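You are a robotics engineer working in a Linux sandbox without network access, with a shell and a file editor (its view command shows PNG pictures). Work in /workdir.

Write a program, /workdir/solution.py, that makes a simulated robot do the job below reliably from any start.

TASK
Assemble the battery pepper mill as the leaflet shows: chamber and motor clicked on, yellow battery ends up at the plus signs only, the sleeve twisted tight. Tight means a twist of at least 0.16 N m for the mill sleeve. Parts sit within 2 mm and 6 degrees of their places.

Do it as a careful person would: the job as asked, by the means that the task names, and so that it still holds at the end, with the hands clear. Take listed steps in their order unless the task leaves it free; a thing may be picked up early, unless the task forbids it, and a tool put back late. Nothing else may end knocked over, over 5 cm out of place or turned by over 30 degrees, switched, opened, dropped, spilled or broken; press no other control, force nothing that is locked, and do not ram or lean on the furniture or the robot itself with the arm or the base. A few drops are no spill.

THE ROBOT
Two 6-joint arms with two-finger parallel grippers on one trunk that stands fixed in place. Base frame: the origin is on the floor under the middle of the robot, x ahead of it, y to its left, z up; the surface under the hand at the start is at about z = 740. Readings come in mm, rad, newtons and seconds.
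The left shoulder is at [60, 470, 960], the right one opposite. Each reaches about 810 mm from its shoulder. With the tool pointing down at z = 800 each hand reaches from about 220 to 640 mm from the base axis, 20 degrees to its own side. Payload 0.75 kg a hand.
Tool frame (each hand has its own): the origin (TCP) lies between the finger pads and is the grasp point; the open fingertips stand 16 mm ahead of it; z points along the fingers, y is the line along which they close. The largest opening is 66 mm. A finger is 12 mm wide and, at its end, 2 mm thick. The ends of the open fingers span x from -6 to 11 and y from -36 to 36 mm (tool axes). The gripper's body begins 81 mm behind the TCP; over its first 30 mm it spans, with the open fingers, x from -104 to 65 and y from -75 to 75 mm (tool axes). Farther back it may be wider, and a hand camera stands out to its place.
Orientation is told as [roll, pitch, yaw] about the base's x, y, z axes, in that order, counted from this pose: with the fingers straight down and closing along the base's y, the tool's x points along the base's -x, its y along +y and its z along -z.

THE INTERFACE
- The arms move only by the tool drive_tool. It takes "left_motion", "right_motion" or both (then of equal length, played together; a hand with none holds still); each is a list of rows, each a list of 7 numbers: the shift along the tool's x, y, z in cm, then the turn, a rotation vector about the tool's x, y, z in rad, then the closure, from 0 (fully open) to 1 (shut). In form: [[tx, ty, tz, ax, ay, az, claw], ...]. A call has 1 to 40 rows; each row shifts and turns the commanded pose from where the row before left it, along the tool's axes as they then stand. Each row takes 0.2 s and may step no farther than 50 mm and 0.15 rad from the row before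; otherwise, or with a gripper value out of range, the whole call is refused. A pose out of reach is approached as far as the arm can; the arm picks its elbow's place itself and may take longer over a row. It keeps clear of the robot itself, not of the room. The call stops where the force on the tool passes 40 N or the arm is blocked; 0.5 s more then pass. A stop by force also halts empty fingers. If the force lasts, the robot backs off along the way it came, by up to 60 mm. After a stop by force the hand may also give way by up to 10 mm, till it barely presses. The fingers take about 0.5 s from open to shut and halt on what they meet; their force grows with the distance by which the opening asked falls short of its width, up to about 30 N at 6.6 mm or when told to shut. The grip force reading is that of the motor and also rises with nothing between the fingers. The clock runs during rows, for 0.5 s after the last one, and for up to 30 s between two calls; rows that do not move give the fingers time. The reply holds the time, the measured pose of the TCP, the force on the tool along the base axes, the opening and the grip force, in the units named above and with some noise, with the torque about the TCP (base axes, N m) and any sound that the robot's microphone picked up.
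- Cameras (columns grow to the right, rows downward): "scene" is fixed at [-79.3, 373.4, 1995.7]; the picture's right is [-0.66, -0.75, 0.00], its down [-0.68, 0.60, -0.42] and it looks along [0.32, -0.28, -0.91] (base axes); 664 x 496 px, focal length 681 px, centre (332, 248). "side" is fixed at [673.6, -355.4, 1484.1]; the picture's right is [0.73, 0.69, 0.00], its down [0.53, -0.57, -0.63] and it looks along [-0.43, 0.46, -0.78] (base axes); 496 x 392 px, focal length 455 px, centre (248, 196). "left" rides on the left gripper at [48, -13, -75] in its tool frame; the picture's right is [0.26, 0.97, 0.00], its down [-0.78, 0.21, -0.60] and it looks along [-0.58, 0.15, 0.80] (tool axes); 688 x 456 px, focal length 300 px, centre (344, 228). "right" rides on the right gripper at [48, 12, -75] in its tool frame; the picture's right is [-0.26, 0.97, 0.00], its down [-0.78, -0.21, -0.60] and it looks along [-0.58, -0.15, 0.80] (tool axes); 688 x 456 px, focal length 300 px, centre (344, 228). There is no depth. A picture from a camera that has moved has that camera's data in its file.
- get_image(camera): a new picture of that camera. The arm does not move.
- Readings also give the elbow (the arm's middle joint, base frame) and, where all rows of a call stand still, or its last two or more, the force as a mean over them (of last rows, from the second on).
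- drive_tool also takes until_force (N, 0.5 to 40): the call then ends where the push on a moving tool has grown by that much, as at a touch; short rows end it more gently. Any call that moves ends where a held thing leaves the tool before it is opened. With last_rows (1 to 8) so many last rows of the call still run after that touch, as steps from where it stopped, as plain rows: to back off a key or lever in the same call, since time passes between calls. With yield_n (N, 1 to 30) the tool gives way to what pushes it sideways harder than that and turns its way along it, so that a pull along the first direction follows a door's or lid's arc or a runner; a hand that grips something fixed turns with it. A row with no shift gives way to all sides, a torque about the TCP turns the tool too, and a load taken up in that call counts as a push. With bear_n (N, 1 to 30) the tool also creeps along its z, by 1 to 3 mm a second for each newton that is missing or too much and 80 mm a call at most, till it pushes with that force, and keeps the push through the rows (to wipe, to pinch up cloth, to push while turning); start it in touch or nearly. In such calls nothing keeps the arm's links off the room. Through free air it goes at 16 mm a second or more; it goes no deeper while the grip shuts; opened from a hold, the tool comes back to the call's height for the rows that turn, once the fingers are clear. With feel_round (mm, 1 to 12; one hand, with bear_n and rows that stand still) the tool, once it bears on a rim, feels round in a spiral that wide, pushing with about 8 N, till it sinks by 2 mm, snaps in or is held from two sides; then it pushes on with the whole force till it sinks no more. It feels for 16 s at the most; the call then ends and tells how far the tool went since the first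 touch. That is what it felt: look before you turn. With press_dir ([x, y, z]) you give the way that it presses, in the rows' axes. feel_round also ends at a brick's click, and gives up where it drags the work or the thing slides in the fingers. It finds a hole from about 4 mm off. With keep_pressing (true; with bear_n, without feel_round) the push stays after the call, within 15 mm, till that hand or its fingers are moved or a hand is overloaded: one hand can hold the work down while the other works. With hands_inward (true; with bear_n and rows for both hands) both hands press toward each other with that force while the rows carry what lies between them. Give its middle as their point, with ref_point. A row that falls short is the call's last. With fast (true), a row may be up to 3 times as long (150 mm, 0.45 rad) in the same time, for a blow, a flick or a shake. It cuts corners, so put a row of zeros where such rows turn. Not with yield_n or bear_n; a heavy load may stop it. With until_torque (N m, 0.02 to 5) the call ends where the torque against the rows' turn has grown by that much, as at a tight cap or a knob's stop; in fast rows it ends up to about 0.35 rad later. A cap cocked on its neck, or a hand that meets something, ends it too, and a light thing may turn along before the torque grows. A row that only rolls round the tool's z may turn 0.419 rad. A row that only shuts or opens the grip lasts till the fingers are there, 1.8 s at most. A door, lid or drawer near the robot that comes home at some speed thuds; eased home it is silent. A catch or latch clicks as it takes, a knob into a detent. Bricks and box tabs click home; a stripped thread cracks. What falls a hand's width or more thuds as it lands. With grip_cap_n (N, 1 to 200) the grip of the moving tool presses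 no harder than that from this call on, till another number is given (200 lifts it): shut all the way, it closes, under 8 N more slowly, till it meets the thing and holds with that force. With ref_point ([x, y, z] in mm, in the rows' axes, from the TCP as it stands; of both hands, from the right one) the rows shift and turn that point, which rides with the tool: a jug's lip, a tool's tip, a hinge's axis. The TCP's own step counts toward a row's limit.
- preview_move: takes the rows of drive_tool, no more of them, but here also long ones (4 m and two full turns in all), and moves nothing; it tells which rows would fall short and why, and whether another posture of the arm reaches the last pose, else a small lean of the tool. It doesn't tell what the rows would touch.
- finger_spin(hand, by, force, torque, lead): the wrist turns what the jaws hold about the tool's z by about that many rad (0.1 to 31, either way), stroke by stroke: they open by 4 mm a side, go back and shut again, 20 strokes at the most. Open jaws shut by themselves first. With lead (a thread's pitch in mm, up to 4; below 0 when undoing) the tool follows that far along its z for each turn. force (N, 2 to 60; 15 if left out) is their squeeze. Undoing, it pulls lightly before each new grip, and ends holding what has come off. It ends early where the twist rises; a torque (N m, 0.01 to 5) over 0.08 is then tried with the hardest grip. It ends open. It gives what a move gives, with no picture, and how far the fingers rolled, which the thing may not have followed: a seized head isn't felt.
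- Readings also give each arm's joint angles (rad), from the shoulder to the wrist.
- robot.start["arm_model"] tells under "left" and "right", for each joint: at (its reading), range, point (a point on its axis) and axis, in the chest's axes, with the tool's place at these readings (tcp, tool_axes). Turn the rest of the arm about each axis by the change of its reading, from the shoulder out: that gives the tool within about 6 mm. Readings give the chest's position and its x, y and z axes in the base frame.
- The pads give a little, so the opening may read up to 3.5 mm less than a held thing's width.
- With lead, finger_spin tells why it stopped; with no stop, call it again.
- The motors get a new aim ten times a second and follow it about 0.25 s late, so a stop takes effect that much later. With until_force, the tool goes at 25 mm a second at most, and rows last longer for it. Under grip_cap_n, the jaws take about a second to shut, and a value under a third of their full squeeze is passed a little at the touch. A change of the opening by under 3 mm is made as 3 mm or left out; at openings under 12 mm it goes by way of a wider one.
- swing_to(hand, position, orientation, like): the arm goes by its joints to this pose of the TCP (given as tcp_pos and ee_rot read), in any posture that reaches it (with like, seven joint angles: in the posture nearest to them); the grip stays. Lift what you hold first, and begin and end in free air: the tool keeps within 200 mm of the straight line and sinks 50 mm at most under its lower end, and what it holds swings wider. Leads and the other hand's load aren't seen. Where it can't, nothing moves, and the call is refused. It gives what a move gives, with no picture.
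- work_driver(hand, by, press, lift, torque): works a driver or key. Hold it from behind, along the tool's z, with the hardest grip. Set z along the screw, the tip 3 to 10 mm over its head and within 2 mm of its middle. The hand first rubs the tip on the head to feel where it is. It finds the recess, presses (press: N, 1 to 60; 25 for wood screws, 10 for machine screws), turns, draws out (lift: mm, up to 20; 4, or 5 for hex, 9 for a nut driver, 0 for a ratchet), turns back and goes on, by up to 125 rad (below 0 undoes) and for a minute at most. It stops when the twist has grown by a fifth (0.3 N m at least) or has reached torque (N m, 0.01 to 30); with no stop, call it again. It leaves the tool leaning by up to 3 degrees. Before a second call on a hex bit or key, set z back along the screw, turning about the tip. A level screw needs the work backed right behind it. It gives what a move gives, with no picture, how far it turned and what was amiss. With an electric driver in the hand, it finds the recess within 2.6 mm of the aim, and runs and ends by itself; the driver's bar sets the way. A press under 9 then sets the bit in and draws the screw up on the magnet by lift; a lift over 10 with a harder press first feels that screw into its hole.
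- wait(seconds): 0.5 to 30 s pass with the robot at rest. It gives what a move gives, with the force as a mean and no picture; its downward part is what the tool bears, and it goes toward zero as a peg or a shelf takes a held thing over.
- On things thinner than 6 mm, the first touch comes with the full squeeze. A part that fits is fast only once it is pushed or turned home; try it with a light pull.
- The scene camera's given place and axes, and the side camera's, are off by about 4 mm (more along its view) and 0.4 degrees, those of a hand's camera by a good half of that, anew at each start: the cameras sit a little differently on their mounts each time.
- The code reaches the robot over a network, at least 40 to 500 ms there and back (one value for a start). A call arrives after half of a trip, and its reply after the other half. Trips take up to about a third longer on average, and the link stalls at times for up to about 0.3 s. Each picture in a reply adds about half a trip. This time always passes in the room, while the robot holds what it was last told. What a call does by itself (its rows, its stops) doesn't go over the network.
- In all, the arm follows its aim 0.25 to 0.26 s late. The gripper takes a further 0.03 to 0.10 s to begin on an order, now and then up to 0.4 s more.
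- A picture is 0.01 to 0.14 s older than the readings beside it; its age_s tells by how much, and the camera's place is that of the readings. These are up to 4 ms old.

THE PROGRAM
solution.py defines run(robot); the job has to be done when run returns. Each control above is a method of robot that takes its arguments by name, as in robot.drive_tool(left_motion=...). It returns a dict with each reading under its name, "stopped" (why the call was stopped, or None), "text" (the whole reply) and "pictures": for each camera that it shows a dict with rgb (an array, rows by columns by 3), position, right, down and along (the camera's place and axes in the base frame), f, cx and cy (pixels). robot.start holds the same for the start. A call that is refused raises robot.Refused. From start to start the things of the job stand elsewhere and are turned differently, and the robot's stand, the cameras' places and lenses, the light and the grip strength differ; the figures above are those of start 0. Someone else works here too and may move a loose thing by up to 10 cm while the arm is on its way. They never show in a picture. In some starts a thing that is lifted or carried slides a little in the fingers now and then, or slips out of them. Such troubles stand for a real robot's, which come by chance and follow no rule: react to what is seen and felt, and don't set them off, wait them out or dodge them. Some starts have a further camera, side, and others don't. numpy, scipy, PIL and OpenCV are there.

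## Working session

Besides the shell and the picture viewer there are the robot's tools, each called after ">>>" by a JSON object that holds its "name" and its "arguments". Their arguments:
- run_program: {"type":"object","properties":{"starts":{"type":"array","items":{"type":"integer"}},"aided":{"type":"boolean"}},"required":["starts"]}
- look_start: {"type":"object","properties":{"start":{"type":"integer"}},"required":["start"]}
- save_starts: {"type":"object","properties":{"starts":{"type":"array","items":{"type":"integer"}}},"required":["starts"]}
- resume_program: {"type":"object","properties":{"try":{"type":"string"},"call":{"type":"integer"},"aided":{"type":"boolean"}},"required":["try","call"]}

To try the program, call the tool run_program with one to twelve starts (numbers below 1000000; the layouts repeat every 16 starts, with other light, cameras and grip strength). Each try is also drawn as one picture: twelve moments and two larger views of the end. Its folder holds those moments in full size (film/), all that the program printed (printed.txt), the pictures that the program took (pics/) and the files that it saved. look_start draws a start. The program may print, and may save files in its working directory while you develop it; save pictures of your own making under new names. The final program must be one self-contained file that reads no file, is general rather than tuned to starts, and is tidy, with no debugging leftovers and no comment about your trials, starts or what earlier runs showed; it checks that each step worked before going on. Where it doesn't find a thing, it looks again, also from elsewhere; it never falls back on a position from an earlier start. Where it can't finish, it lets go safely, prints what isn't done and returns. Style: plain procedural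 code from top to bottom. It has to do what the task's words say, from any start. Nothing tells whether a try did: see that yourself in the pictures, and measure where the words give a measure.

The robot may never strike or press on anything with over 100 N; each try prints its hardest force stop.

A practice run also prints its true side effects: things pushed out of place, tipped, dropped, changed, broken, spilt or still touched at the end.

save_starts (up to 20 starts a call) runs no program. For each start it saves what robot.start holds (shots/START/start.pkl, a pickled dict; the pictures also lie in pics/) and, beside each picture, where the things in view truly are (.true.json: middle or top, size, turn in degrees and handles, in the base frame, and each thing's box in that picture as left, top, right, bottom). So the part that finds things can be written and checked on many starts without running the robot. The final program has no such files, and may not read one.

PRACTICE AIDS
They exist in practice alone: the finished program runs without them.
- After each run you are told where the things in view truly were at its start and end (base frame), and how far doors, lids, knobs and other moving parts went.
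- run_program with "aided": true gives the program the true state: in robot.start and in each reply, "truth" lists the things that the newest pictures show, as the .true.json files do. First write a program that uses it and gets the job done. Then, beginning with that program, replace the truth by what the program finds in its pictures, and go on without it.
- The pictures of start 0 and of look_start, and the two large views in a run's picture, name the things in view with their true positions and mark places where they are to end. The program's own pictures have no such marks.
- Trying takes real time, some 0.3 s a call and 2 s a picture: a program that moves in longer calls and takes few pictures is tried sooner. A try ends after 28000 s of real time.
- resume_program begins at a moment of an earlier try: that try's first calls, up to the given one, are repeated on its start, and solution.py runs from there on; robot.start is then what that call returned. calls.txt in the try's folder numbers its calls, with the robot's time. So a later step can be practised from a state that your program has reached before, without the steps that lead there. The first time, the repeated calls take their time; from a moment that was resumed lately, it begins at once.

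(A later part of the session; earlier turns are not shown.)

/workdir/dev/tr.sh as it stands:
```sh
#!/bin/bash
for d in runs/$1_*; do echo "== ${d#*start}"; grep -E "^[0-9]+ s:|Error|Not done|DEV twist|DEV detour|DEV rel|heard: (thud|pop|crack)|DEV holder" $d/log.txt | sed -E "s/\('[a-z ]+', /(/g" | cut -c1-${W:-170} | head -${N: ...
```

>>> {"name": "run_program", "arguments": {"starts": [193,194,195,196,198,200,201,202,203,207]}}

```text
start 193: the program ran to its end; ended at 2676 s after 1672 calls; force stops 0; side effects: none; picture: runs/039_start193/film.png
truly, at the start (base frame, mm): mill foot middle [472.0, 134.0, 760.0], turned -114.0 degrees; burr ring middle [582.0, 99.0, 748.0], turned 125.0 degrees; burr shaft middle [590.0, 236.0, 769.0], turned 79.0 degrees; battery middle [406.0, 25.0, 757.0], turned -95.0 degrees; battery middle [402.0, -21.0, 757.0], turned -95.0 degrees; battery middle [398.0, -67.0, 757.0], turned -95.0 degrees; battery middle [393.0, -113.0, 757.0], turned -95.0 degrees; pepper chamber middle [525.0, 427.0, 772.0], turned 1.0 degrees; motor unit middle [507.0, 246.0, 764.0], turned -103.0 degrees; mill sleeve middle [491.0, -4.0, 776.0], turned -36.0 degrees; battery parts board middle [450.0, -48.0, 749.0], turned -95.0 degrees; mint chocolate middle [320.0, -305.0, 748.0], turned -93.0 degrees; milk chocolate middle [395.0, -305.0, 748.0], turned -87.0 degrees; grinder parts board middle [475.0, 385.0, 745.0], turned -94.0 degrees; marshmallow pack middle [480.0, -303.0, 752.0], turned -94.0 degrees; cracker pack middle [580.0, -287.0, 751.0], turned -88.0 degrees
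truly, at the end (base frame, mm): mill foot middle [318.0, 116.0, 760.0], turned 165.0 degrees; burr ring middle [318.0, 117.0, 773.0], turned -45.0 degrees; burr shaft middle [318.0, 117.0, 794.0], turned 141.0 degrees; battery middle [328.0, 108.0, 906.0], turned -124.0 degrees; battery middle [308.0, 124.0, 906.0], turned 45.0 degrees; battery middle [311.0, 106.0, 906.0], turned -34.0 degrees; battery middle [326.0, 126.0, 906.0], turned -46.0 degrees; pepper chamber middle [318.0, 116.0, 797.0], turned -84.0 degrees; motor unit middle [318.0, 116.0, 865.0], turned 6.0 degrees; mill sleeve middle [318.0, 116.0, 896.0], turned 58.0 degrees; mint chocolate middle [320.0, -305.0, 748.0], turned -93.0 degrees; milk chocolate middle [396.0, -305.0, 748.0], turned -88.0 degrees; brown pizza box left front ear middle [358.0, -402.0, 741.0], turned to -0.0 degrees (shut 90.0, open 0.0); brown pizza box inner wall middle [306.0, -505.0, 741.0], turned to 0.0 degrees (shut 90.0, open 0.0); marshmallow pack middle [480.0, -303.0, 752.0], turned -94.0 degrees; brown pizza box wall top middle [333.0, -505.0, 741.0], turned to -0.0 degrees (shut 90.0, open 0.0)
truly, parts that move: brown pizza box left front ear turns from 90 (shut) to 0 (open) degrees: -0 at the start, -0 to -0 on the way, -0 at the end; brown pizza box inner wall turns from 90 (shut) to 0 (open) degrees: 0 at the start, 0 to 0 on the way, 0 at the end; brown pizza box wall top turns from 90 (shut) to 0 (open) degrees: -0 at the start, -0 to -0 on the way, -0 at the end; brown pizza box left side turns from 90 (shut) to 0 (open) degrees: 0 at the start, 0 to 0 on the way, 0 at the end; brown pizza box front wall turns from 90 (shut) to 0 (open) degrees: -0 at the start, -0 to -0 on the way, -0 at the end; brown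 pizza box left back ear turns from 90 (shut) to 0 (open) degrees: 0 at the start, 0 to 0 on the way, 0 at the end
[]

start 194: the program ran to its end; ended at 1958 s after 1384 calls; force stops 0; side effects: none; picture: runs/039_start194/film.png
truly, at the start (base frame, mm): mill foot middle [396.0, 43.0, 760.0], turned -83.0 degrees; burr ring middle [448.0, 393.0, 748.0], turned -153.0 degrees; burr shaft middle [358.0, 170.0, 779.0], turned -133.0 degrees; battery middle [358.0, -65.0, 757.0], turned -97.0 degrees; battery middle [353.0, -110.0, 757.0], turned -97.0 degrees; battery middle [347.0, -156.0, 757.0], turned -97.0 degrees; battery middle [341.0, -202.0, 757.0], turned -97.0 degrees; pepper chamber middle [462.0, 206.0, 772.0], turned -66.0 degrees; motor unit middle [349.0, 230.0, 774.0], turned 132.0 degrees; mill sleeve middle [469.0, -198.0, 776.0], turned 78.0 degrees; grinder parts board middle [390.0, 254.0, 745.0], turned -88.0 degrees; battery parts board middle [399.0, -139.0, 749.0], turned -97.0 degrees; leaflet middle [669.0, 91.0, 873.0], turned -92.0 degrees; mint chocolate middle [270.0, -405.0, 748.0], turned -93.0 degrees; milk chocolate middle [345.0, -405.0, 748.0], turned -87.0 degrees
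truly, at the end (base frame, mm): mill foot middle [304.0, 54.0, 760.0], turned -74.0 degrees; burr ring middle [305.0, 54.0, 773.0], turned 61.0 degrees; burr shaft middle [305.0, 55.0, 794.0], turned -179.0 degrees; battery middle [304.0, 67.0, 906.0], turned 97.0 degrees; battery middle [292.0, 53.0, 906.0], turned -42.0 degrees; battery middle [305.0, 41.0, 906.0], turned 117.0 degrees; battery middle [317.0, 54.0, 906.0], turned -39.0 degrees; pepper chamber middle [304.0, 54.0, 797.0], turned -120.0 degrees; motor unit middle [304.0, 54.0, 865.0], turned 138.0 degrees; mill sleeve middle [304.0, 54.0, 896.0], turned 28.0 degrees; mint chocolate middle [270.0, -405.0, 748.0], turned -93.0 degrees; milk chocolate middle [345.0, -405.0, 748.0], turned -87.0 degrees; grinder parts board middle [390.0, 254.0, 745.0], turned -88.0 degrees; marshmallow pack middle [430.0, -403.0, 752.0], turned -94.0 degrees; brown pizza box left front ear middle [308.0, -502.0, 741.0], turned to -0.0 degrees (shut 90.0, open 0.0); brown pizza box left side middle [418.0, -502.0, 741.0], turned to 0.0 degrees (shut 90.0, open 0.0)
truly, parts that move: brown pizza box left front ear turns from 90 (shut) to 0 (open) degrees: -0 at the start, -0 to -0 on the way, -0 at the end; brown pizza box left side turns from 90 (shut) to 0 (open) degrees: 0 at the start, 0 to 0 on the way, 0 at the end; brown pizza box left back ear turns from 90 (shut) to 0 (open) degrees: 0 at the start, 0 to 0 on the way, 0 at the end; brown pizza box front wall turns from 90 (shut) to 0 (open) degrees: -0 at the start, -0 to -0 on the way, -0 at the end; brown pizza box left lid wing turns from 90 (shut) to 0 (open) degrees: 0 at the start, 0 to 0 on the way, 0 at the end
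[]

start 195: the program ran to its end; ended at 2042 s after 1395 calls; force stops 0; side effects: none; picture: runs/039_start195/film.png
truly, at the start (base frame, mm): mill foot middle [474.0, 198.0, 760.0], turned -92.0 degrees; burr ring middle [584.0, 92.0, 748.0], turned 116.0 degrees; burr shaft middle [315.0, 268.0, 769.0], turned -178.0 degrees; battery middle [405.0, 13.0, 757.0], turned -90.0 degrees; battery middle [405.0, -33.0, 757.0], turned -90.0 degrees; battery middle [405.0, -79.0, 757.0], turned -90.0 degrees; battery middle [405.0, -125.0, 757.0], turned -90.0 degrees; pepper chamber middle [514.0, 304.0, 772.0], turned 67.0 degrees; motor unit middle [602.0, 432.0, 764.0], turned -92.0 degrees; mill sleeve middle [567.0, -41.0, 773.0], turned -83.0 degrees; battery parts board middle [455.0, -55.0, 749.0], turned -90.0 degrees; mint chocolate middle [320.0, -305.0, 748.0], turned -93.0 degrees; milk chocolate middle [395.0, -305.0, 748.0], turned -87.0 degrees; grinder parts board middle [476.0, 398.0, 745.0], turned -93.0 degrees; marshmallow pack middle [480.0, -303.0, 752.0], turned -94.0 degrees; cracker pack middle [580.0, -287.0, 751.0], turned -88.0 degrees
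truly, at the end (base frame, mm): mill foot middle [316.0, 99.0, 760.0], turned -130.0 degrees; burr ring middle [316.0, 99.0, 773.0], turned -35.0 degrees; burr shaft middle [316.0, 100.0, 794.0], turned 145.0 degrees; battery middle [310.0, 109.0, 906.0], turned -132.0 degrees; battery middle [323.0, 88.0, 906.0], turned 44.0 degrees; battery middle [306.0, 91.0, 906.0], turned -47.0 degrees; battery middle [327.0, 106.0, 906.0], turned -45.0 degrees; pepper chamber middle [316.0, 99.0, 797.0], turned 10.0 degrees; motor unit middle [316.0, 99.0, 865.0], turned -12.0 degrees; mill sleeve middle [316.0, 99.0, 896.0], turned 156.0 degrees; mint chocolate middle [320.0, -305.0, 748.0], turned -93.0 degrees; brown pizza box left front ear middle [358.0, -402.0, 741.0], turned to -0.0 degrees (shut 90.0, open 0.0); milk chocolate middle [395.0, -305.0, 748.0], turned -87.0 degrees; brown pizza box inner wall middle [306.0, -505.0, 741.0], turned to 0.0 degrees (shut 90.0, open 0.0); brown pizza box wall top middle [333.0, -505.0, 741.0], turned to -0.0 degrees (shut 90.0, open 0.0); marshmallow pack middle [480.0, -303.0, 752.0], turned -94.0 degrees
truly, parts that move: brown pizza box left front ear turns from 90 (shut) to 0 (open) degrees: -0 at the start, -0 to -0 on the way, -0 at the end; brown pizza box inner wall turns from 90 (shut) to 0 (open) degrees: 0 at the start, 0 to 0 on the way, 0 at the end; brown pizza box wall top turns from 90 (shut) to 0 (open) degrees: -0 at the start, -0 to -0 on the way, -0 at the end; brown pizza box left side turns from 90 (shut) to 0 (open) degrees: 0 at the start, 0 to 0 on the way, 0 at the end; brown pizza box front wall turns from 90 (shut) to 0 (open) degrees: -0 at the start, -0 to -0 on the way, -0 at the end; brown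 pizza box left back ear turns from 90 (shut) to 0 (open) degrees: 0 at the start, 0 to 0 on the way, 0 at the end; brown pizza box left lid wing turns from 90 (shut) to 0 (open) degrees: 0 at the start, 0 to 0 on the way, 0 at the end
[]

start 196: the program ran to its end; ended at 2009 s after 1128 calls; force stops 0; side effects: none; picture: runs/039_start196/film.png
truly, at the start (base frame, mm): mill foot middle [507.0, 113.0, 760.0], turned -80.0 degrees; burr ring middle [548.0, 344.0, 758.0], turned 60.0 degrees; burr shaft middle [604.0, 186.0, 769.0], turned -69.0 degrees; battery middle [455.0, -37.0, 757.0], turned -90.0 degrees; battery middle [455.0, -83.0, 757.0], turned -90.0 degrees; battery middle [455.0, -129.0, 757.0], turned -90.0 degrees; battery middle [455.0, -175.0, 757.0], turned -90.0 degrees; pepper chamber middle [493.0, 397.0, 772.0], turned -56.0 degrees; motor unit middle [358.0, 396.0, 770.0], turned 158.0 degrees; mill sleeve middle [597.0, -70.0, 776.0], turned -152.0 degrees; grinder parts board middle [490.0, 333.0, 745.0], turned -103.0 degrees; battery parts board middle [505.0, -105.0, 749.0], turned -90.0 degrees; mint chocolate middle [370.0, -355.0, 748.0], turned -93.0 degrees; milk chocolate middle [445.0, -355.0, 748.0], turned -87.0 degrees; marshmallow pack middle [530.0, -353.0, 752.0], turned -94.0 degrees; leaflet middle [788.0, 106.0, 873.0], turned -95.0 degrees
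truly, at the end (base frame, mm): mill foot middle [348.0, 69.0, 760.0], turned 170.0 degrees; burr ring middle [349.0, 69.0, 773.0], turned -10.0 degrees; burr shaft middle [348.0, 69.0, 794.0], turned -168.0 degrees; battery middle [343.0, 79.0, 906.0], turned 132.0 degrees; battery middle [353.0, 58.0, 906.0], turned 122.0 degrees; battery middle [336.0, 63.0, 906.0], turned -53.0 degrees; battery middle [360.0, 74.0, 906.0], turned -65.0 degrees; pepper chamber middle [348.0, 69.0, 797.0], turned -127.0 degrees; motor unit middle [348.0, 69.0, 865.0], turned -21.0 degrees; mill sleeve middle [348.0, 69.0, 896.0], turned 19.0 degrees; mint chocolate middle [370.0, -355.0, 748.0], turned -93.0 degrees; milk chocolate middle [445.0, -355.0, 748.0], turned -87.0 degrees; brown pizza box left front ear middle [408.0, -452.0, 741.0], turned to -0.0 degrees (shut 90.0, open 0.0); grinder parts board middle [490.0, 333.0, 745.0], turned -103.0 degrees; marshmallow pack middle [530.0, -353.0, 752.0], turned -94.0 degrees; brown pizza box inner wall middle [356.0, -555.0, 741.0], turned to 0.0 degrees (shut 90.0, open 0.0)
truly, parts that move: brown pizza box left front ear turns from 90 (shut) to 0 (open) degrees: -0 at the start, -0 to -0 on the way, -0 at the end; brown pizza box inner wall turns from 90 (shut) to 0 (open) degrees: 0 at the start, 0 to 0 on the way, 0 at the end; brown pizza box wall top turns from 90 (shut) to 0 (open) degrees: -0 at the start, -0 to -0 on the way, -0 at the end; brown pizza box left side turns from 90 (shut) to 0 (open) degrees: 0 at the start, 0 to 0 on the way, 0 at the end; brown pizza box front wall turns from 90 (shut) to 0 (open) degrees: -0 at the start, -0 to -0 on the way, -0 at the end; brown pizza box left back ear turns from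 90 (shut) to 0 (open) degrees: 0 at the start, 0 to 0 on the way, 0 at the end
[]

start 198: the program ran to its end; ended at 1877 s after 1241 calls; force stops 0; side effects: none; picture: runs/039_start198/film.png
truly, at the start (base frame, mm): mill foot middle [370.0, 78.0, 760.0], turned -77.0 degrees; burr ring middle [453.0, 443.0, 753.0], turned -145.0 degrees; burr shaft middle [495.0, 181.0, 769.0], turned 114.0 degrees; battery middle [305.0, -37.0, 757.0], turned -90.0 degrees; battery middle [305.0, -83.0, 757.0], turned -90.0 degrees; battery middle [305.0, -129.0, 757.0], turned -90.0 degrees; battery middle [305.0, -175.0, 757.0], turned -90.0 degrees; pepper chamber middle [421.0, 324.0, 772.0], turned -120.0 degrees; motor unit middle [371.0, 208.0, 770.0], turned -100.0 degrees; mill sleeve middle [453.0, -123.0, 776.0], turned 177.0 degrees; grinder parts board middle [379.0, 342.0, 745.0], turned -94.0 degrees; battery parts board middle [355.0, -105.0, 749.0], turned -90.0 degrees; leaflet middle [643.0, 116.0, 873.0], turned -96.0 degrees; milk chocolate middle [295.0, -355.0, 748.0], turned -87.0 degrees; mint chocolate middle [220.0, -355.0, 748.0], turned -93.0 degrees; marshmallow pack middle [380.0, -353.0, 752.0], turned -94.0 degrees
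truly, at the end (base frame, mm): mill foot middle [332.0, 84.0, 760.0], turned 19.0 degrees; burr ring middle [332.0, 84.0, 773.0], turned 131.0 degrees; burr shaft middle [332.0, 83.0, 794.0], turned 72.0 degrees; battery middle [330.0, 96.0, 906.0], turned -64.0 degrees; battery middle [345.0, 85.0, 906.0], turned -53.0 degrees; battery middle [335.0, 71.0, 906.0], turned 118.0 degrees; battery middle [321.0, 81.0, 906.0], turned -51.0 degrees; pepper chamber middle [332.0, 84.0, 797.0], turned -162.0 degrees; motor unit middle [332.0, 84.0, 865.0], turned -34.0 degrees; mill sleeve middle [332.0, 84.0, 896.0], turned -53.0 degrees; milk chocolate middle [295.0, -355.0, 748.0], turned -87.0 degrees; mint chocolate middle [220.0, -355.0, 748.0], turned -93.0 degrees; marshmallow pack middle [380.0, -353.0, 752.0], turned -94.0 degrees; grinder parts board middle [379.0, 342.0, 745.0], turned -94.0 degrees; brown pizza box left front ear middle [258.0, -452.0, 741.0], turned to -0.0 degrees (shut 90.0, open 0.0); brown pizza box left side middle [368.0, -452.0, 741.0], turned to 0.0 degrees (shut 90.0, open 0.0)
truly, parts that move: brown pizza box left front ear turns from 90 (shut) to 0 (open) degrees: -0 at the start, -0 to -0 on the way, -0 at the end; brown pizza box left side turns from 90 (shut) to 0 (open) degrees: 0 at the start, 0 to 0 on the way, 0 at the end; brown pizza box left back ear turns from 90 (shut) to 0 (open) degrees: 0 at the start, 0 to 0 on the way, 0 at the end; brown pizza box front wall turns from 90 (shut) to 0 (open) degrees: -0 at the start, -0 to -0 on the way, -0 at the end; brown pizza box left lid wing turns from 90 (shut) to 0 (open) degrees: 0 at the start, 0 to 0 on the way, 0 at the end
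[]

start 200: the program ran to its end; ended at 1724 s after 1126 calls; force stops 0; side effects: none; picture: runs/039_start200/film.png
truly, at the start (base frame, mm): mill foot middle [409.0, 75.0, 760.0], turned -82.0 degrees; burr ring middle [403.0, 251.0, 758.0], turned -153.0 degrees; burr shaft middle [262.0, 200.0, 769.0], turned -120.0 degrees; battery middle [356.0, -27.0, 757.0], turned -95.0 degrees; battery middle [352.0, -73.0, 757.0], turned -95.0 degrees; battery middle [347.0, -119.0, 757.0], turned -95.0 degrees; battery middle [343.0, -165.0, 757.0], turned -95.0 degrees; pepper chamber middle [522.0, 234.0, 767.0], turned 14.0 degrees; motor unit middle [510.0, 328.0, 770.0], turned 65.0 degrees; mill sleeve middle [490.0, -125.0, 776.0], turned 140.0 degrees; battery parts board middle [399.0, -100.0, 749.0], turned -95.0 degrees; grinder parts board middle [398.0, 318.0, 745.0], turned -87.0 degrees; milk chocolate middle [345.0, -355.0, 748.0], turned -87.0 degrees; marshmallow pack middle [430.0, -353.0, 752.0], turned -94.0 degrees; mint chocolate middle [270.0, -355.0, 748.0], turned -93.0 degrees; leaflet middle [698.0, 130.0, 873.0], turned -87.0 degrees
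truly, at the end (base frame, mm): mill foot middle [317.0, 109.0, 760.0], turned -109.0 degrees; burr ring middle [317.0, 108.0, 773.0], turned 161.0 degrees; burr shaft middle [317.0, 108.0, 794.0], turned -85.0 degrees; battery middle [324.0, 98.0, 906.0], turned -25.0 degrees; battery middle [310.0, 120.0, 906.0], turned -45.0 degrees; battery middle [327.0, 116.0, 906.0], turned 113.0 degrees; battery middle [306.0, 102.0, 906.0], turned 110.0 degrees; pepper chamber middle [317.0, 109.0, 797.0], turned -132.0 degrees; motor unit middle [317.0, 109.0, 865.0], turned 80.0 degrees; mill sleeve middle [317.0, 109.0, 896.0], turned 51.0 degrees; mint chocolate middle [270.0, -355.0, 748.0], turned -93.0 degrees; milk chocolate middle [345.0, -355.0, 748.0], turned -87.0 degrees; grinder parts board middle [398.0, 318.0, 745.0], turned -87.0 degrees; marshmallow pack middle [430.0, -353.0, 752.0], turned -94.0 degrees; brown pizza box left front ear middle [308.0, -452.0, 741.0], turned to -0.0 degrees (shut 90.0, open 0.0); brown pizza box left side middle [418.0, -452.0, 741.0], turned to 0.0 degrees (shut 90.0, open 0.0)
truly, parts that move: brown pizza box left front ear turns from 90 (shut) to 0 (open) degrees: -0 at the start, -0 to -0 on the way, -0 at the end; brown pizza box left side turns from 90 (shut) to 0 (open) degrees: 0 at the start, 0 to 0 on the way, 0 at the end; brown pizza box left back ear turns from 90 (shut) to 0 (open) degrees: 0 at the start, 0 to 0 on the way, 0 at the end; brown pizza box front wall turns from 90 (shut) to 0 (open) degrees: -0 at the start, -0 to -0 on the way, -0 at the end
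[]

start 201: the program ran to its end; ended at 1672 s after 1233 calls; force stops 0; side effects: none; picture: runs/039_start201/film.png
truly, at the start (base frame, mm): mill foot middle [503.0, 20.0, 760.0], turned -128.0 degrees; burr ring middle [331.0, 75.0, 748.0], turned -90.0 degrees; burr shaft middle [400.0, -18.0, 769.0], turned -47.0 degrees; battery middle [405.0, -137.0, 757.0], turned -90.0 degrees; battery middle [405.0, -183.0, 757.0], turned -90.0 degrees; battery middle [405.0, -229.0, 757.0], turned -90.0 degrees; battery middle [405.0, -275.0, 757.0], turned -90.0 degrees; pepper chamber middle [495.0, 152.0, 772.0], turned -2.0 degrees; motor unit middle [324.0, 216.0, 770.0], turned -166.0 degrees; mill sleeve middle [583.0, -188.0, 766.0], turned -4.0 degrees; battery parts board middle [455.0, -205.0, 749.0], turned -90.0 degrees; grinder parts board middle [466.0, 223.0, 745.0], turned -106.0 degrees; mint chocolate middle [320.0, -455.0, 748.0], turned -93.0 degrees; milk chocolate middle [395.0, -455.0, 748.0], turned -87.0 degrees; marshmallow pack middle [480.0, -453.0, 752.0], turned -94.0 degrees
truly, at the end (base frame, mm): mill foot middle [408.0, 88.0, 760.0], turned -78.0 degrees; burr ring middle [408.0, 87.0, 773.0], turned -88.0 degrees; burr shaft middle [409.0, 88.0, 794.0], turned -87.0 degrees; battery middle [405.0, 100.0, 906.0], turned 23.0 degrees; battery middle [413.0, 76.0, 906.0], turned 18.0 degrees; battery middle [397.0, 84.0, 906.0], turned -118.0 degrees; battery middle [420.0, 91.0, 906.0], turned -61.0 degrees; pepper chamber middle [408.0, 88.0, 797.0], turned -31.0 degrees; motor unit middle [408.0, 88.0, 865.0], turned -27.0 degrees; mill sleeve middle [408.0, 88.0, 896.0], turned 47.0 degrees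; mint chocolate middle [320.0, -455.0, 748.0], turned -93.0 degrees; milk chocolate middle [395.0, -455.0, 748.0], turned -87.0 degrees; grinder parts board middle [466.0, 223.0, 745.0], turned -106.0 degrees; marshmallow pack middle [480.0, -453.0, 752.0], turned -94.0 degrees; battery parts board middle [454.0, -208.0, 749.0], turned -89.0 degrees; brown pizza box left front ear middle [358.0, -552.0, 741.0], turned to -0.0 degrees (shut 90.0, open 0.0)
truly, parts that move: brown pizza box left front ear turns from 90 (shut) to 0 (open) degrees: -0 at the start, -0 to -0 on the way, -0 at the end; brown pizza box left side turns from 90 (shut) to 0 (open) degrees: 0 at the start, 0 to 0 on the way, 0 at the end
[]

start 202: the program ran to its end; ended at 1861 s after 1268 calls; force stops 0; side effects: none; picture: runs/039_start202/film.png
truly, at the start (base frame, mm): mill foot middle [380.0, 166.0, 760.0], turned -89.0 degrees; burr ring middle [292.0, 149.0, 748.0], turned 61.0 degrees; burr shaft middle [294.0, 228.0, 769.0], turned -64.0 degrees; battery middle [350.0, 34.0, 757.0], turned -119.0 degrees; battery middle [328.0, -6.0, 757.0], turned -119.0 degrees; battery middle [306.0, -47.0, 757.0], turned -119.0 degrees; battery middle [284.0, -87.0, 757.0], turned -119.0 degrees; pepper chamber middle [317.0, 309.0, 772.0], turned -118.0 degrees; motor unit middle [366.0, 434.0, 772.0], turned -40.0 degrees; mill sleeve middle [395.0, -54.0, 776.0], turned -165.0 degrees; grinder parts board middle [339.0, 364.0, 745.0], turned -92.0 degrees; battery parts board middle [361.0, -50.0, 749.0], turned -119.0 degrees; leaflet middle [650.0, 195.0, 873.0], turned -81.0 degrees; milk chocolate middle [295.0, -305.0, 748.0], turned -87.0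 degrees; mint chocolate middle [220.0, -305.0, 748.0], turned -93.0 degrees; marshmallow pack middle [380.0, -302.0, 752.0], turned -94.0 degrees
truly, at the end (base frame, mm): mill foot middle [366.0, 151.0, 760.0], turned -114.0 degrees; burr ring middle [366.0, 151.0, 773.0], turned 26.0 degrees; burr shaft middle [366.0, 151.0, 794.0], turned -77.0 degrees; battery middle [362.0, 163.0, 906.0], turned 5.0 degrees; battery middle [370.0, 139.0, 906.0], turned -122.0 degrees; battery middle [379.0, 154.0, 906.0], turned -120.0 degrees; battery middle [353.0, 147.0, 906.0], turned -117.0 degrees; pepper chamber middle [366.0, 151.0, 797.0], turned -136.0 degrees; motor unit middle [366.0, 151.0, 865.0], turned -28.0 degrees; mill sleeve middle [366.0, 151.0, 896.0], turned -55.0 degrees; milk chocolate middle [295.0, -305.0, 748.0], turned -87.0 degrees; grinder parts board middle [339.0, 364.0, 745.0], turned -92.0 degrees; marshmallow pack middle [380.0, -302.0, 752.0], turned -94.0 degrees; mint chocolate middle [220.0, -305.0, 748.0], turned -93.0 degrees; brown pizza box left front ear middle [259.0, -402.0, 741.0], turned to -0.0 degrees (shut 90.0, open 0.0); brown pizza box left side middle [368.0, -402.0, 741.0], turned to 0.0 degrees (shut 90.0, open 0.0)
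truly, parts that move: brown pizza box left front ear turns from 90 (shut) to 0 (open) degrees: -0 at the start, -0 to -0 on the way, -0 at the end; brown pizza box left side turns from 90 (shut) to 0 (open) degrees: 0 at the start, 0 to 0 on the way, 0 at the end; brown pizza box left back ear turns from 90 (shut) to 0 (open) degrees: 0 at the start, 0 to 0 on the way, 0 at the end; brown pizza box left lid wing turns from 90 (shut) to 0 (open) degrees: 0 at the start, 0 to 0 on the way, 0 at the end; brown pizza box front wall turns from 90 (shut) to 0 (open) degrees: -0 at the start, -0 to -0 on the way, -0 at the end
[]

start 203: the program ran to its end; ended at 2990 s after 1597 calls; force stops 0; side effects: none; picture: runs/039_start203/film.png
truly, at the start (base frame, mm): mill foot middle [447.0, 129.0, 760.0], turned -76.0 degrees; burr ring middle [293.0, 113.0, 748.0], turned -90.0 degrees; burr shaft middle [369.0, 182.0, 769.0], turned 65.0 degrees; battery middle [359.0, -37.0, 757.0], turned -94.0 degrees; battery middle [356.0, -83.0, 757.0], turned -94.0 degrees; battery middle [353.0, -129.0, 757.0], turned -94.0 degrees; battery middle [349.0, -175.0, 757.0], turned -94.0 degrees; pepper chamber middle [449.0, 303.0, 772.0], turned 0.0 degrees; motor unit middle [474.0, 429.0, 774.0], turned -162.0 degrees; mill sleeve middle [501.0, -153.0, 776.0], turned 159.0 degrees; grinder parts board middle [418.0, 349.0, 745.0], turned -73.0 degrees; battery parts board middle [404.0, -109.0, 749.0], turned -94.0 degrees; leaflet middle [701.0, 108.0, 873.0], turned -82.0 degrees; milk chocolate middle [345.0, -355.0, 748.0], turned -87.0 degrees; marshmallow pack middle [430.0, -353.0, 752.0], turned -94.0 degrees; mint chocolate middle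 [270.0, -355.0, 748.0], turned -93.0 degrees
truly, at the end (base frame, mm): mill foot middle [373.0, 106.0, 760.0], turned -112.0 degrees; burr ring middle [373.0, 107.0, 773.0], turned -126.0 degrees; burr shaft middle [373.0, 107.0, 794.0], turned 39.0 degrees; battery middle [384.0, 99.0, 906.0], turned -123.0 degrees; battery middle [380.0, 117.0, 906.0], turned -31.0 degrees; battery middle [365.0, 96.0, 906.0], turned -29.0 degrees; battery middle [364.0, 114.0, 906.0], turned -178.0 degrees; pepper chamber middle [373.0, 106.0, 797.0], turned -52.0 degrees; motor unit middle [373.0, 106.0, 865.0], turned -83.0 degrees; mill sleeve middle [373.0, 106.0, 896.0], turned -34.0 degrees; mint chocolate middle [270.0, -355.0, 748.0], turned -93.0 degrees; milk chocolate middle [345.0, -355.0, 748.0], turned -87.0 degrees; grinder parts board middle [418.0, 349.0, 745.0], turned -73.0 degrees; marshmallow pack middle [430.0, -353.0, 752.0], turned -94.0 degrees; brown pizza box left front ear middle [308.0, -452.0, 741.0], turned to -0.0 degrees (shut 90.0, open 0.0); brown pizza box left side middle [418.0, -452.0, 741.0], turned to 0.0 degrees (shut 90.0, open 0.0)
truly, parts that move: brown pizza box left front ear turns from 90 (shut) to 0 (open) degrees: -0 at the start, -0 to -0 on the way, -0 at the end; brown pizza box left side turns from 90 (shut) to 0 (open) degrees: 0 at the start, 0 to 0 on the way, 0 at the end; brown pizza box left back ear turns from 90 (shut) to 0 (open) degrees: 0 at the start, 0 to 0 on the way, 0 at the end; brown pizza box front wall turns from 90 (shut) to 0 (open) degrees: -0 at the start, -0 to -0 on the way, -0 at the end; brown pizza box inner wall turns from 90 (shut) to 0 (open) degrees: 0 at the start, 0 to 0 on the way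, 0 at the end; brown pizza box wall top turns from 90 (shut) to 0 (open) degrees: -0 at the start, -0 to -0 on the way, -0 at the end; brown pizza box left lid wing turns from 90 (shut) to 0 (open) degrees: 0 at the start, 0 to 0 on the way, 0 at the end
[]

start 207: the program ran to its end; ended at 1653 s after 1070 calls; force stops 0; side effects: none; picture: runs/039_start207/film.png
truly, at the start (base frame, mm): mill foot middle [491.0, 138.0, 760.0], turned -91.0 degrees; burr ring middle [350.0, 362.0, 753.0], turned -105.0 degrees; burr shaft middle [323.0, 93.0, 769.0], turned -147.0 degrees; battery middle [428.0, 47.0, 757.0], turned -94.0 degrees; battery middle [425.0, 2.0, 757.0], turned -94.0 degrees; battery middle [422.0, -44.0, 757.0], turned -94.0 degrees; battery middle [419.0, -90.0, 757.0], turned -94.0 degrees; pepper chamber middle [540.0, 271.0, 772.0], turned 24.0 degrees; motor unit middle [332.0, 237.0, 764.0], turned -115.0 degrees; mill sleeve middle [523.0, -27.0, 823.0], turned -94.0 degrees; grinder parts board middle [461.0, 348.0, 745.0], turned -107.0 degrees; battery parts board middle [474.0, -24.0, 749.0], turned -94.0 degrees; mint chocolate middle [320.0, -305.0, 748.0], turned -93.0 degrees; milk chocolate middle [395.0, -305.0, 748.0], turned -87.0 degrees; leaflet middle [737.0, 158.0, 873.0], turned -88.0 degrees; marshmallow pack middle [480.0, -302.0, 752.0], turned -94.0 degrees
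truly, at the end (base frame, mm): mill foot middle [289.0, 149.0, 760.0], turned 153.0 degrees; burr ring middle [289.0, 149.0, 773.0], turned -54.0 degrees; burr shaft middle [290.0, 149.0, 794.0], turned -173.0 degrees; battery middle [297.0, 159.0, 906.0], turned -79.0 degrees; battery middle [282.0, 140.0, 906.0], turned -119.0 degrees; battery middle [279.0, 157.0, 906.0], turned -51.0 degrees; battery middle [299.0, 142.0, 906.0], turned -57.0 degrees; pepper chamber middle [289.0, 149.0, 797.0], turned -23.0 degrees; motor unit middle [289.0, 149.0, 865.0], turned -83.0 degrees; mill sleeve middle [289.0, 149.0, 896.0], turned 99.0 degrees; mint chocolate middle [320.0, -305.0, 748.0], turned -93.0 degrees; brown pizza box left front ear middle [359.0, -402.0, 741.0], turned to -0.0 degrees (shut 90.0, open 0.0); milk chocolate middle [395.0, -305.0, 748.0], turned -87.0 degrees; grinder parts board middle [461.0, 348.0, 745.0], turned -107.0 degrees; brown pizza box inner wall middle [306.0, -505.0, 741.0], turned to 0.0 degrees (shut 90.0, open 0.0); brown pizza box wall top middle [333.0, -505.0, 741.0], turned to -0.0 degrees (shut 90.0, open 0.0)
truly, parts that move: brown pizza box left front ear turns from 90 (shut) to 0 (open) degrees: -0 at the start, -0 to -0 on the way, -0 at the end; brown pizza box inner wall turns from 90 (shut) to 0 (open) degrees: 0 at the start, 0 to 0 on the way, 0 at the end; brown pizza box wall top turns from 90 (shut) to 0 (open) degrees: -0 at the start, -0 to -0 on the way, -0 at the end; brown pizza box left side turns from 90 (shut) to 0 (open) degrees: 0 at the start, 0 to 0 on the way, 0 at the end; brown pizza box front wall turns from 90 (shut) to 0 (open) degrees: -0 at the start, -0 to -0 on the way, -0 at the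 end
[]
```

```bash
cd /workdir; N=40 W=260 dev/tr.sh 039
```

```text
== 193
162 s: the foot is not where it was taken to be
DEV detour 0.5573632950990022 right [ 335. -225.  766.] sleeve
1636 s: something is in the way where the sleeve is to be set down
DEV detour 0.3158880559583989 right [ 335. -225.  766.] sleeve
DEV holder [-0.2  0.1 75.6] 1.0
   #1168 wait {'seconds': 0.5}: heard: pop
DEV twist -0.0 [0.   0.17 0.23 0.26 0.3  0.32 0.33 0.38 0.08 0.3  0.33 0.21 0.35 0.28 0.38 0.34 0.38 0.31 0.27 0.28] [ 1.6 -1.4 17.5] heard: pop
2062 s: the motor has come loose
2159 s: the motor has come loose
2243 s: the motor has come loose
2324 s: the motor has come loose
2412 s: the motor has come loose
2495 s: the motor has come loose
2580 s: the motor has come loose
== 194
225 s: the burr ring is not seen where it lay a moment ago
241 s: the burr ring is not where it was taken to be
657 s: the motor is not where it was taken to be
1118 s: the right hand was stopped: stopped in row 4 (right hand): the held thing left the tool; the commanded pose is now the measured one
DEV detour 0.018299072442611097 right [455.  30. 747.] battery
DEV holder [ 0.   0.9 74.1] 1.0
DEV twist 0.01 [ 0.    0.03 -0.05 -0.02  0.06  0.1   0.07  0.06  0.11  0.31  0.25  0.37  0.26  0.22  0.12  0.12  0.09  0.08  0.09  0.29] [ 0.8 -0.7 17.1] 
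== 195
DEV detour 0.1891911192795176 right [ 485. -225.  747.] battery
DEV detour 0.13644122987401755 left [455. 210. 747.] battery
DEV detour 0.06870338645515821 left [440. 210. 766.] sleeve
DEV holder [ 1.1  0.8 75.2] 1.0
   #1143 drive_tool {}: heard: pop
DEV twist 0.0 [0.   0.08 0.07 0.1  0.14 0.36 0.3  0.24 0.23 0.32 0.31 0.22 0.31 0.33 0.26 0.33 0.34 0.38 0.41 0.35] [-2.5  3.1 19.6] heard: pop
1802 s: the motor has come loose
1883 s: the motor has come loose
1956 s: the motor has come loose
== 196
DEV detour 0.09904842433601314 right [ 380. -225.  747.] battery
DEV holder [-0.2  1.2 74.2] 1.0
DEV twist -0.0 [0.   0.18 0.26 0.3  0.35 0.28 0.26 0.18 0.1  0.15 0.18 0.36 0.45 0.28 0.27 0.16 0.14 0.15 0.3  0.39] [-1.8  3.1 21. ] 
== 198
224 s: the foot is not where it was taken to be
DEV detour 0.1691337979493387 left [365. 300. 757.] battery
DEV holder [ 0.2  0.5 74.3] 0.9436366010252705
   #1163 drive_tool {}: heard: pop
DEV twist -0.02 [0.   0.1  0.17 0.2  0.22 0.25 0.26 0.34 0.37 0.33 0.37 0.33 0.32 0.26 0.22 0.31 0.33 0.32 0.33 0.31] [-2.   3.  15.3] heard: pop
== 200
DEV holder [-0.4  1.  74. ] 1.0
DEV twist 0.02 [0.   0.11 0.24 0.22 0.2  0.17 0.23 0.2  0.19 0.17 0.08 0.1  0.11 0.18 0.2  0.18 0.14 0.13 0.09 0.09] [ 2.1 -0.9 16.2] 
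== 201
874 s: the right hand was stopped: stopped in row 4 (right hand): the held thing left the tool; the commanded pose is now the measured one
DEV detour 0.13381280308662058 right [335. -15. 766.] sleeve
DEV holder [ 0.4 -1.  75.6] 0.7272842197849451
   #1160 drive_tool {}: heard: pop
DEV twist 0.01 [0.   0.13 0.15 0.19 0.21 0.24 0.22 0.26 0.28 0.22 0.2  0.3  0.23 0.24 0.3  0.35 0.35 0.32 0.23 0.22] [ 2.5 -2.2 18.4] heard: pop
== 202
1316 s: the mill is not where it was taken to be
1448 s: the sleeve has slid in the fingers
DEV holder [ 0.4  0.8 73.5] 0.46464370072837063
DEV twist -0.01 [0.   0.05 0.05 0.12 0.21 0.17 0.21 0.19 0.17 0.14 0.15 0.19 0.14 0.12 0.12 0.15 0.17 0.19 0.18 0.19] [-1.5  2.1 17. ] 
1732 s: the sleeve does not feel tight yet
DEV holder [-0.8  0.4 76.9] 0.39103274161802865
DEV twist -0.0 [0.   0.1  0.44 0.62] [-4.2  3.9 18.8] 
== 203
981 s: the right hand was stopped: stopped in row 4 (right hand): the held thing left the tool; the commanded pose is now the measured one
1390 s: the right hand was stopped: stopped in row 4 (right hand): the held thing left the tool; the commanded pose is now the measured one
2017 s: the battery is not where it was taken to be
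2319 s: the sleeve stops 93 mm over its place
DEV holder [ 0.   0.7 75.5] 0.8313393842041742
DEV twist 0.02 [0.   0.11 0.11 0.11 0.11 0.06 0.04 0.05 0.04 0.08 0.08 0.09 0.07 0.11 0.09 0.09 0.09 0.08 0.09 0.11] [ 0.1 -1.  18.5] 
2678 s: the sleeve does not feel tight yet
DEV holder [ 0.2  0.5 77.1] 0.7201740094390469
   #1526 drive_tool {}: heard: pop
DEV twist 0.02 [0.   0.1  0.08 0.22 0.2  0.2  0.41 0.32 0.18 0.11 0.11 0.11 0.26 0.34 0.46 0.3  0.29 0.27 0.22 0.25] [-4.2  4.  13. ] heard: pop
== 207
DEV detour 0.09418125955426025 left [455. 180. 747.] battery
DEV holder [ 0.1  1.2 75.2] 0.6114428544785899
DEV twist -0.0 [0.   0.15 0.15 0.07 0.13 0.13 0.08 0.18 0.09 0.19 0.09 0.22 0.23 0.19 0.14 0.17 0.27 0.25 0.33 0.58] [-1.1 -0.2 21. ] 
```

```bash
cd /workdir && for d in runs/033_* runs/034_* runs/035_* runs/036_* runs/039_*; do if grep -q "DEV holder" $d/log.txt; then echo "== ${d#runs/}"; grep -E "DEV closed chamber|DEV holder|heard: (pop|snap)|DEV twist|DEV rel (held|after)" $d/log.txt | tail -n +3 | sed -E "s/\('[a-z ]+', /(/g; s/DEV //; s/  +/ /g" | awk '/holder|twist|pop|rel/{print}' | cut -c1-200; fi; done | head -120
```

```text
== 035_start145
holder [-0.6 0.5 75. ] 1.0
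twist 0.0 [0. 0.17 0.22 0.22 0.2 0.2 0.21 0.15 0.09 0.15 0.16 0.14 0.09 0.17 0.16 0.14 0.18 0.16 0.12 0.12] [-1.5 3.2 17.9] 
== 035_start147
holder [ 0.1 -0. 74.5] 1.0
twist 0.01 [ 0. 0.11 0.26 0.23 -0. 0.25 0.46 0.6 ] [ 1.1 0.1 15.2] 
== 035_start153
holder [-1.1 2. 75.1] 0.7364649964230753
 #1261 drive_tool {}: heard: pop
twist 0.01 [ 0. 0.04 -0.06 0.01 0.12 0.05 0.08 0.13 0.15 0.21 0.31 0.31 0.42 0.32 0.31 0.31 0.21 0.29 0.19 0.27] [-0.2 2. 12.6] heard: pop
== 035_start156
holder [-0.8 0.7 74.9] 1.0
twist 0.0 [0. 0.09 0.13 0.18 0.22 0.05 0.15 0.28 0.3 0.35 0.32 0.3 0.18 0.06 0.12 0.1 0.15 0.3 0.25 0.2 ] [ 4.1 -4.7 19.6] 
== 036_start176
rel held [(-107.0, 796.0), (62.0, 864.0), (147.0, 896.0)] 275.0
holder [ 0. 1.2 74.8] 0.7555107164240464
twist -0.03 [0. 0.22 0.26 0.28 0.35 0.39 0.37 0.34 0.26 0.24 0.17 0.16 0.16 0.25 0.41 0.29 0.17 0.15 0.15 0.16] [ 4.9 -5.7 25.4] 
rel after [(-113.0, 797.0), (6.0, 865.0), (68.0, 896.0)] 298.0
== 036_start181
rel held [(43.0, 796.0), (97.0, 864.0), (118.0, 896.0)] 339.0
holder [-0.2 0.9 73.8] 1.0
twist 0.01 [0. 0.11 0.22 0.22 0.25 0.29 0.28 0.26 0.09 0.07 0.12 0.14 0.22 0.3 0.28 0.19 0.08 0.17 0.19 0.31] [ 0.4 -0.2 22.5] 
rel after [(41.0, 797.0), (41.0, 865.0), (38.0, 896.0)] 3.0
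== 036_start182
rel held [(-162.0, 796.0), (42.0, 864.0), (96.0, 896.0)] 306.0
holder [ 0.5 1.3 76.9] 0.8321245326526635
 #1488 drive_tool {}: heard: pop
twist -0.01 [0. 0.24 0.32 0.35 0.36 0.35 0.31 0.18 0.35 0.34 0.04 0.17 0.41 0.4 0.38 0.5 0.52 0.44 0.22 0.2 ] [ 1. -1.8 13. ] heard: pop
rel after [(-165.0, 797.0), (5.0, 865.0), (36.0, 896.0)] 329.0
== 036_start183
rel held [(8.0, 806.0), (61.0, 874.0), (103.0, 906.0)] 318.0
holder [ 0.2 0.5 73.8] 0.7568038253691765
twist 0.01 [0. 0.15 0.21 0.17 0.19 0.19 0.19 0.22 0.14 0.15 0.1 0.13 0.1 0.16 0.13 0.16 0.18 0.09 0.12 0.09] [-3.5 4. 15.2] 
rel after [(4.0, 807.0), (1.0, 875.0), (20.0, 906.0)] 341.0
== 036_start184
rel held [(-148.0, 796.0), (-127.0, 864.0), (93.0, 896.0)] 140.0
holder [-0.6 0.1 73.9] 0.9665323600690481
twist -0.0 [0. 0.15 0.09 0.16 0.1 0.12 0.11 0.12 0.11 0.14 0.12 0.1 0.11 0.11 0.11 0.12 0.15 0.1 0.15 0.16] [ 2.9 -2.9 21.1] 
rel after [(-154.0, 797.0), (171.0, 865.0), (9.0, 896.0)] 162.0
rel held [(-154.0, 796.0), (171.0, 864.0), (9.0, 896.0)] 162.0
holder [-0.6 0.7 77.1] 0.9712282814671587
 #1597 drive_tool {}: heard: pop
twist 0.0 [0. 0.26 0.22 0.14 0.07 0.15 0.43 0.28 0.22 0.18 0.12 0.2 0.33 0.4 0.69] [ 3.1 -3.5 18.1] heard: pop
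 #1629 drive_tool {}: heard: snap, pop
rel after [(-159.0, 796.0), (130.0, 865.0), (-31.0, 896.0)] 161.0
== 036_start186
rel held [(-126.0, 796.0), (137.0, 864.0), (33.0, 896.0)] 104.0
holder [-0.2 -0. 75.3] 0.4015113714528523
twist -0.0 [0. 0.15 0.17 0.2 0.21 0.22 0.2 0.1 0.14 0.11 0.12 0.08 0.14 0.23 0.24 0.19 0.11 0.17 0.24 0.19] [ 0.5 -1.6 19.5] 
rel after [(-130.0, 797.0), (84.0, 865.0), (-42.0, 896.0)] 126.0
== 036_start190
rel held [(13.0, 796.0), (2.0, 864.0), (77.0, 896.0)] 285.0
holder [-1.1 0.4 74.2] 0.583972460098307
twist 0.0 [0. 0.16 0.2 0.27 0.26 0.33 0.32 0.38 0.26 0.23 0.15 0.09 0.12 0.12 0.13 0.23 0.28 0.24 0.18 0.09] [ 0.2 -0.9 18.7] 
rel after [(12.0, 797.0), (-45.0, 865.0), (5.0, 896.0)] 310.0
== 036_start191
rel held [(-9.0, 796.0), (-28.0, 864.0), (109.0, 896.0)] 223.0
holder [ 0.3 -0.1 73.9] 0.5937090758162861
twist 0.01 [0. 0.12 0.05 0.22 0.26 0.3 0.25 0.14 0.1 0.1 0.14 0.1 0.19 0.28 0.32 0.26 0.13 0.11 0.11 0.15] [-2.9 4.4 13.5] 
rel after [(-9.0, 797.0), (-77.0, 865.0), (36.0, 896.0)] 247.0
== 039_start193
holder [-0.2 0.1 75.6] 1.0
 #1168 wait {'seconds': 0.5}: heard: pop
twist -0.0 [0. 0.17 0.23 0.26 0.3 0.32 0.33 0.38 0.08 0.3 0.33 0.21 0.35 0.28 0.38 0.34 0.38 0.31 0.27 0.28] [ 1.6 -1.4 17.5] heard: pop
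== 039_start194
holder [ 0. 0.9 74.1] 1.0
twist 0.01 [ 0. 0.03 -0.05 -0.02 0.06 0.1 0.07 0.06 0.11 0.31 0.25 0.37 0.26 0.22 0.12 0.12 0.09 0.08 0.09 0.29] [ 0.8 -0.7 17.1] 
== 039_start195
holder [ 1.1 0.8 75.2] 1.0
 #1143 drive_tool {}: heard: pop
twist 0.0 [0. 0.08 0.07 0.1 0.14 0.36 0.3 0.24 0.23 0.32 0.31 0.22 0.31 0.33 0.26 0.33 0.34 0.38 0.41 0.35] [-2.5 3.1 19.6] heard: pop
== 039_start196
holder [-0.2 1.2 74.2] 1.0
twist -0.0 [0. 0.18 0.26 0.3 0.35 0.28 0.26 0.18 0.1 0.15 0.18 0.36 0.45 0.28 0.27 0.16 0.14 0.15 0.3 0.39] [-1.8 3.1 21. ] 
== 039_start198
holder [ 0.2 0.5 74.3] 0.9436366010252705
 #1163 drive_tool {}: heard: pop
twist -0.02 [0. 0.1 0.17 0.2 0.22 0.25 0.26 0.34 0.37 0.33 0.37 0.33 0.32 0.26 0.22 0.31 0.33 0.32 0.33 0.31] [-2. 3. 15.3] heard: pop
== 039_start200
holder [-0.4 1. 74. ] 1.0
twist 0.02 [0. 0.11 0.24 0.22 0.2 0.17 0.23 0.2 0.19 0.17 0.08 0.1 0.11 0.18 0.2 0.18 0.14 0.13 0.09 0.09] [ 2.1 -0.9 16.2] 
== 039_start201
holder [ 0.4 -1. 75.6] 0.7272842197849451
 #1160 drive_tool {}: heard: pop
twist 0.01 [0. 0.13 0.15 0.19 0.21 0.24 0.22 0.26 0.28 0.22 0.2 0.3 0.23 0.24 0.3 0.35 0.35 0.32 0.23 0.22] [ 2.5 -2.2 18.4] heard: pop
== 039_start202
holder [ 0.4 0.8 73.5] 0.46464370072837063
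twist -0.01 [0. 0.05 0.05 0.12 0.21 0.17 0.21 0.19 0.17 0.14 0.15 0.19 0.14 0.12 0.12 0.15 0.17 0.19 0.18 0.19] [-1.5 2.1 17. ] 
holder [-0.8 0.4 76.9] 0.39103274161802865
twist -0.0 [0. 0.1 0.44 0.62] [-4.2 3.9 18.8] 
== 039_start203
holder [ 0. 0.7 75.5] 0.8313393842041742
twist 0.02 [0. 0.11 0.11 0.11 0.11 0.06 0.04 0.05 0.04 0.08 0.08 0.09 0.07 0.11 0.09 0.09 0.09 0.08 0.09 0.11] [ 0.1 -1. 18.5] 
holder [ 0.2 0.5 77.1] 0.7201740094390469
 #1526 drive_tool {}: heard: pop
twist 0.02 [0. 0.1 0.08 0.22 0.2 0.2 0.41 0.32 0.18 0.11 0.11 0.11 0.26 0.34 0.46 0.3 0.29 0.27 0.22 0.25] [-4.2 4. 13. ] heard: pop
== 039_start207
holder [ 0.1 1.2 75.2] 0.6114428544785899
twist -0.0 [0. 0.15 0.15 0.07 0.13 0.13 0.08 0.18 0.09 0.19 0.09 0.22 0.23 0.19 0.14 0.17 0.27 0.25 0.33 0.58] [-1.1 -0.2 21. ] 
```

```bash
cd /workdir && cat dev/src/d_shape.py | head -75; for s in 193 195 198 201 203; do echo == $s; n=$(grep -oE "#[0-9]+ .*heard: pop" runs/039_start$s/log.txt | head -1 | grep -oE "^#[0-9]+" | tr -d '#'); awk -v n=$n '$1<=n && /grip_cap_n.{0,4}200/{last=$1} END{print "closed at",last,"pop at",n,"step",(n-last-1)/5}' runs/039_start$s/calls.txt; done; tail -3 runs/039_start193/calls.txt | cut -c1-200
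```

```text
# ---------------------------------------------------------------- shapes of the parts

GRAIN, BORDER = 0.25, 40.0


def ring_points(radius, height, azimuth):
    radius, height, azimuth = np.broadcast_arrays(radius, height, azimuth)
    return np.stack([radius * np.cos(azimuth), radius * np.sin(azimuth), height], axis=-1)


def revolve(name, outline, zones, marks=None, smooth=()):
    """A round part. Its outline runs counterclockwise as (radius, height, chamfer) corners.

    Zones tell its colours from one height to another; marks are further edges on its surface.
    The smooth corners show only in its silhouette.
    """
    outline = np.array(outline, float)
    corners, chamfers = outline[:, :2], outline[:, 2]
    ways = unit(np.roll(corners, -1, axis=0) - corners)
    radius, height = corners.max(axis=0)
    half = round((radius + BORDER) / GRAIN)
    solid = np.zeros((round((height + 2 * BORDER) / GRAIN), 2 * half), np.uint8)
    for side in (1, -1):
        cv2.fillPoly(solid, [np.rint((corners * [side, 1] + [0, BORDER]) / GRAIN + [half, 0]).astype(np.int32)], 1)
    field = GRAIN * (ndimage.distance_transform_edt(1 - solid) - ndimage.distance_transform_edt(solid))
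    heights = steps(0.5, height - 0.5, 12)
    radii = [GRAIN * np.flatnonzero(solid[round((h + BORDER) / GRAIN), half:])[-1] for h in heights]
    skin = [ring_points(r, h, steps(0, 2 * np.pi, 12 / (r + 6))[1:]) for r, h in zip(radii, heights)]
    return Record(name=name, corners=corners, chamfers=chamfers, ways=ways, normals=ways[:, ::-1] * [1, -1],
                  radius=radius, height=height, field=field[:, half:].astype(np.float32),
                  skin=np.concatenate(skin), zones=zones, marks=marks, smooth=np.isin(range(len(outline)), smooth))


def shape_distance(shape, points):
    """Signed distance of points (in the part's frame) from its surface."""
    rows, columns = shape.field.shape
    radius, height = np.hypot(points[..., 0], points[..., 1]), points[..., 2]
    row = np.clip((height + BORDER) / GRAIN + 0.5, 0, rows - 1).astype(int)
    column = np.clip(radius / GRAIN + 0.5, 0, columns - 1).astype(int)
    return np.maximum(shape.field[row, column],
                      np.maximum(radius - shape.radius, np.abs(height - shape.height / 2) - shape.height / 2))


# The motor's x axis points at a plus label. The plus labels are yellow, the minus labels green.
WELL_AZIMUTHS, PLUS_WELLS, MINUS_WELLS = np.radians([0, 180, 90, 270]), (0, 1), (2, 3)
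WELLS = ring_points(12.7, 105.0, WELL_AZIMUTHS)
LABEL_FROM, LABEL_TO, LABEL_SPAN = 80.0, 104.0, 0.39


def motor_marks():
    """Points, directions and normals along the rims of the wells and the borders of the labels."""
    around, across = np.arange(20) * np.pi / 10, np.linspace(-0.7, 0.7, 5) * LABEL_SPAN
    heights, marks = np.linspace(LABEL_FROM + 3, LABEL_TO - 3, 6), []
    for well, azimuth in zip(WELLS, WELL_AZIMUTHS):
        marks.append((well + ring_points(8.4, 0.0, around), ring_points(1.0, 0.0, around + np.pi / 2), UP))
        marks.append((ring_points(22.9, LABEL_FROM, azimuth + across),
                      ring_points(1.0, 0.0, azimuth + across + np.pi / 2), heading(azimuth)))
        for border in (azimuth - LABEL_SPAN, azimuth + LABEL_SPAN):
            marks.append((ring_points(22.9, heights, border), UP, heading(border)))
    return np.concatenate([np.broadcast_arrays(*mark) for mark in marks], axis=1)


FOOT = revolve('foot', [(0, 0, 0), (26, 0, 0.6), (26, 33, 0.3), (21.8, 33, 0), (21.8, 41, 1), (13.3, 41, 1.2),
                        (13.3, 25, 0), (0, 25, 0)], [(['red'], 0, 41)])
RING = revolve('burr ring', [(8.3, 0, 0.5), (13, 0, 0.8), (13, 16, 0.8), (8.3, 16, 1.2)], [(['steel'], 0, 16)])
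SHAFT = revolve('burr shaft', [(0, 0, 0), (8, 0, 0.6), (8, 6.5, 0), (3.9, 18, 0), (2.8, 18, 0), (2.8, 27, 0),
                               (5.6, 29, 0), (5.6, 42, 0), (2.8, 42, 0), (2.8, 55.5, 0), (1.4, 58, 0), (0, 58, 0)],
                [(['steel'], 0, 18), (['steel'], 22, 58)], smooth=[9])
CHAMBER = revolve('chamber', [(22, 0, 0), (25.3, 0, 0), (26, 37, 0), (26, 45, 0.6), (22, 45, 1.2), (22, 37, 0)],
                  [(['steel'], 0, 45)])
MOTOR = revolve('motor', [(0, 3, 0), (3.3, 3, 0), (5.8, 0, 0), (21.7, 0, 1), (21.7, 7, 0), (26, 7, 0.5), (26, 11, 0.5),
                          (22.8, 11, 0), (22.8, 105, 0.8), (0, 105, 0)],
                [(['dark'], 0, 75), (['dark', 'green', 'yellow'], 75, 105)], motor_marks())
BATTERY = revolve('battery', [(0, 0, 0), (7, 0, 0.5), (7, 35, 0), (7, 49.2, 0.6), (2.7, 49.2, 0), (2.7, 50.3, 0),
                              (0, 50.3, 0)], [(['green'], 0, 35), (['yellow'], 35, 49)])
== 193
closed at  pop at 1168 step 233.4
== 195
closed at  pop at 1143 step 228.4
== 198
closed at  pop at 1163 step 232.4
== 201
closed at  pop at 1160 step 231.8
== 203
closed at  pop at 1526 step 305
1670 2667.9 s wait
1671 2672.6 s drive_tool
1672 2676.1 s drive_tool
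```

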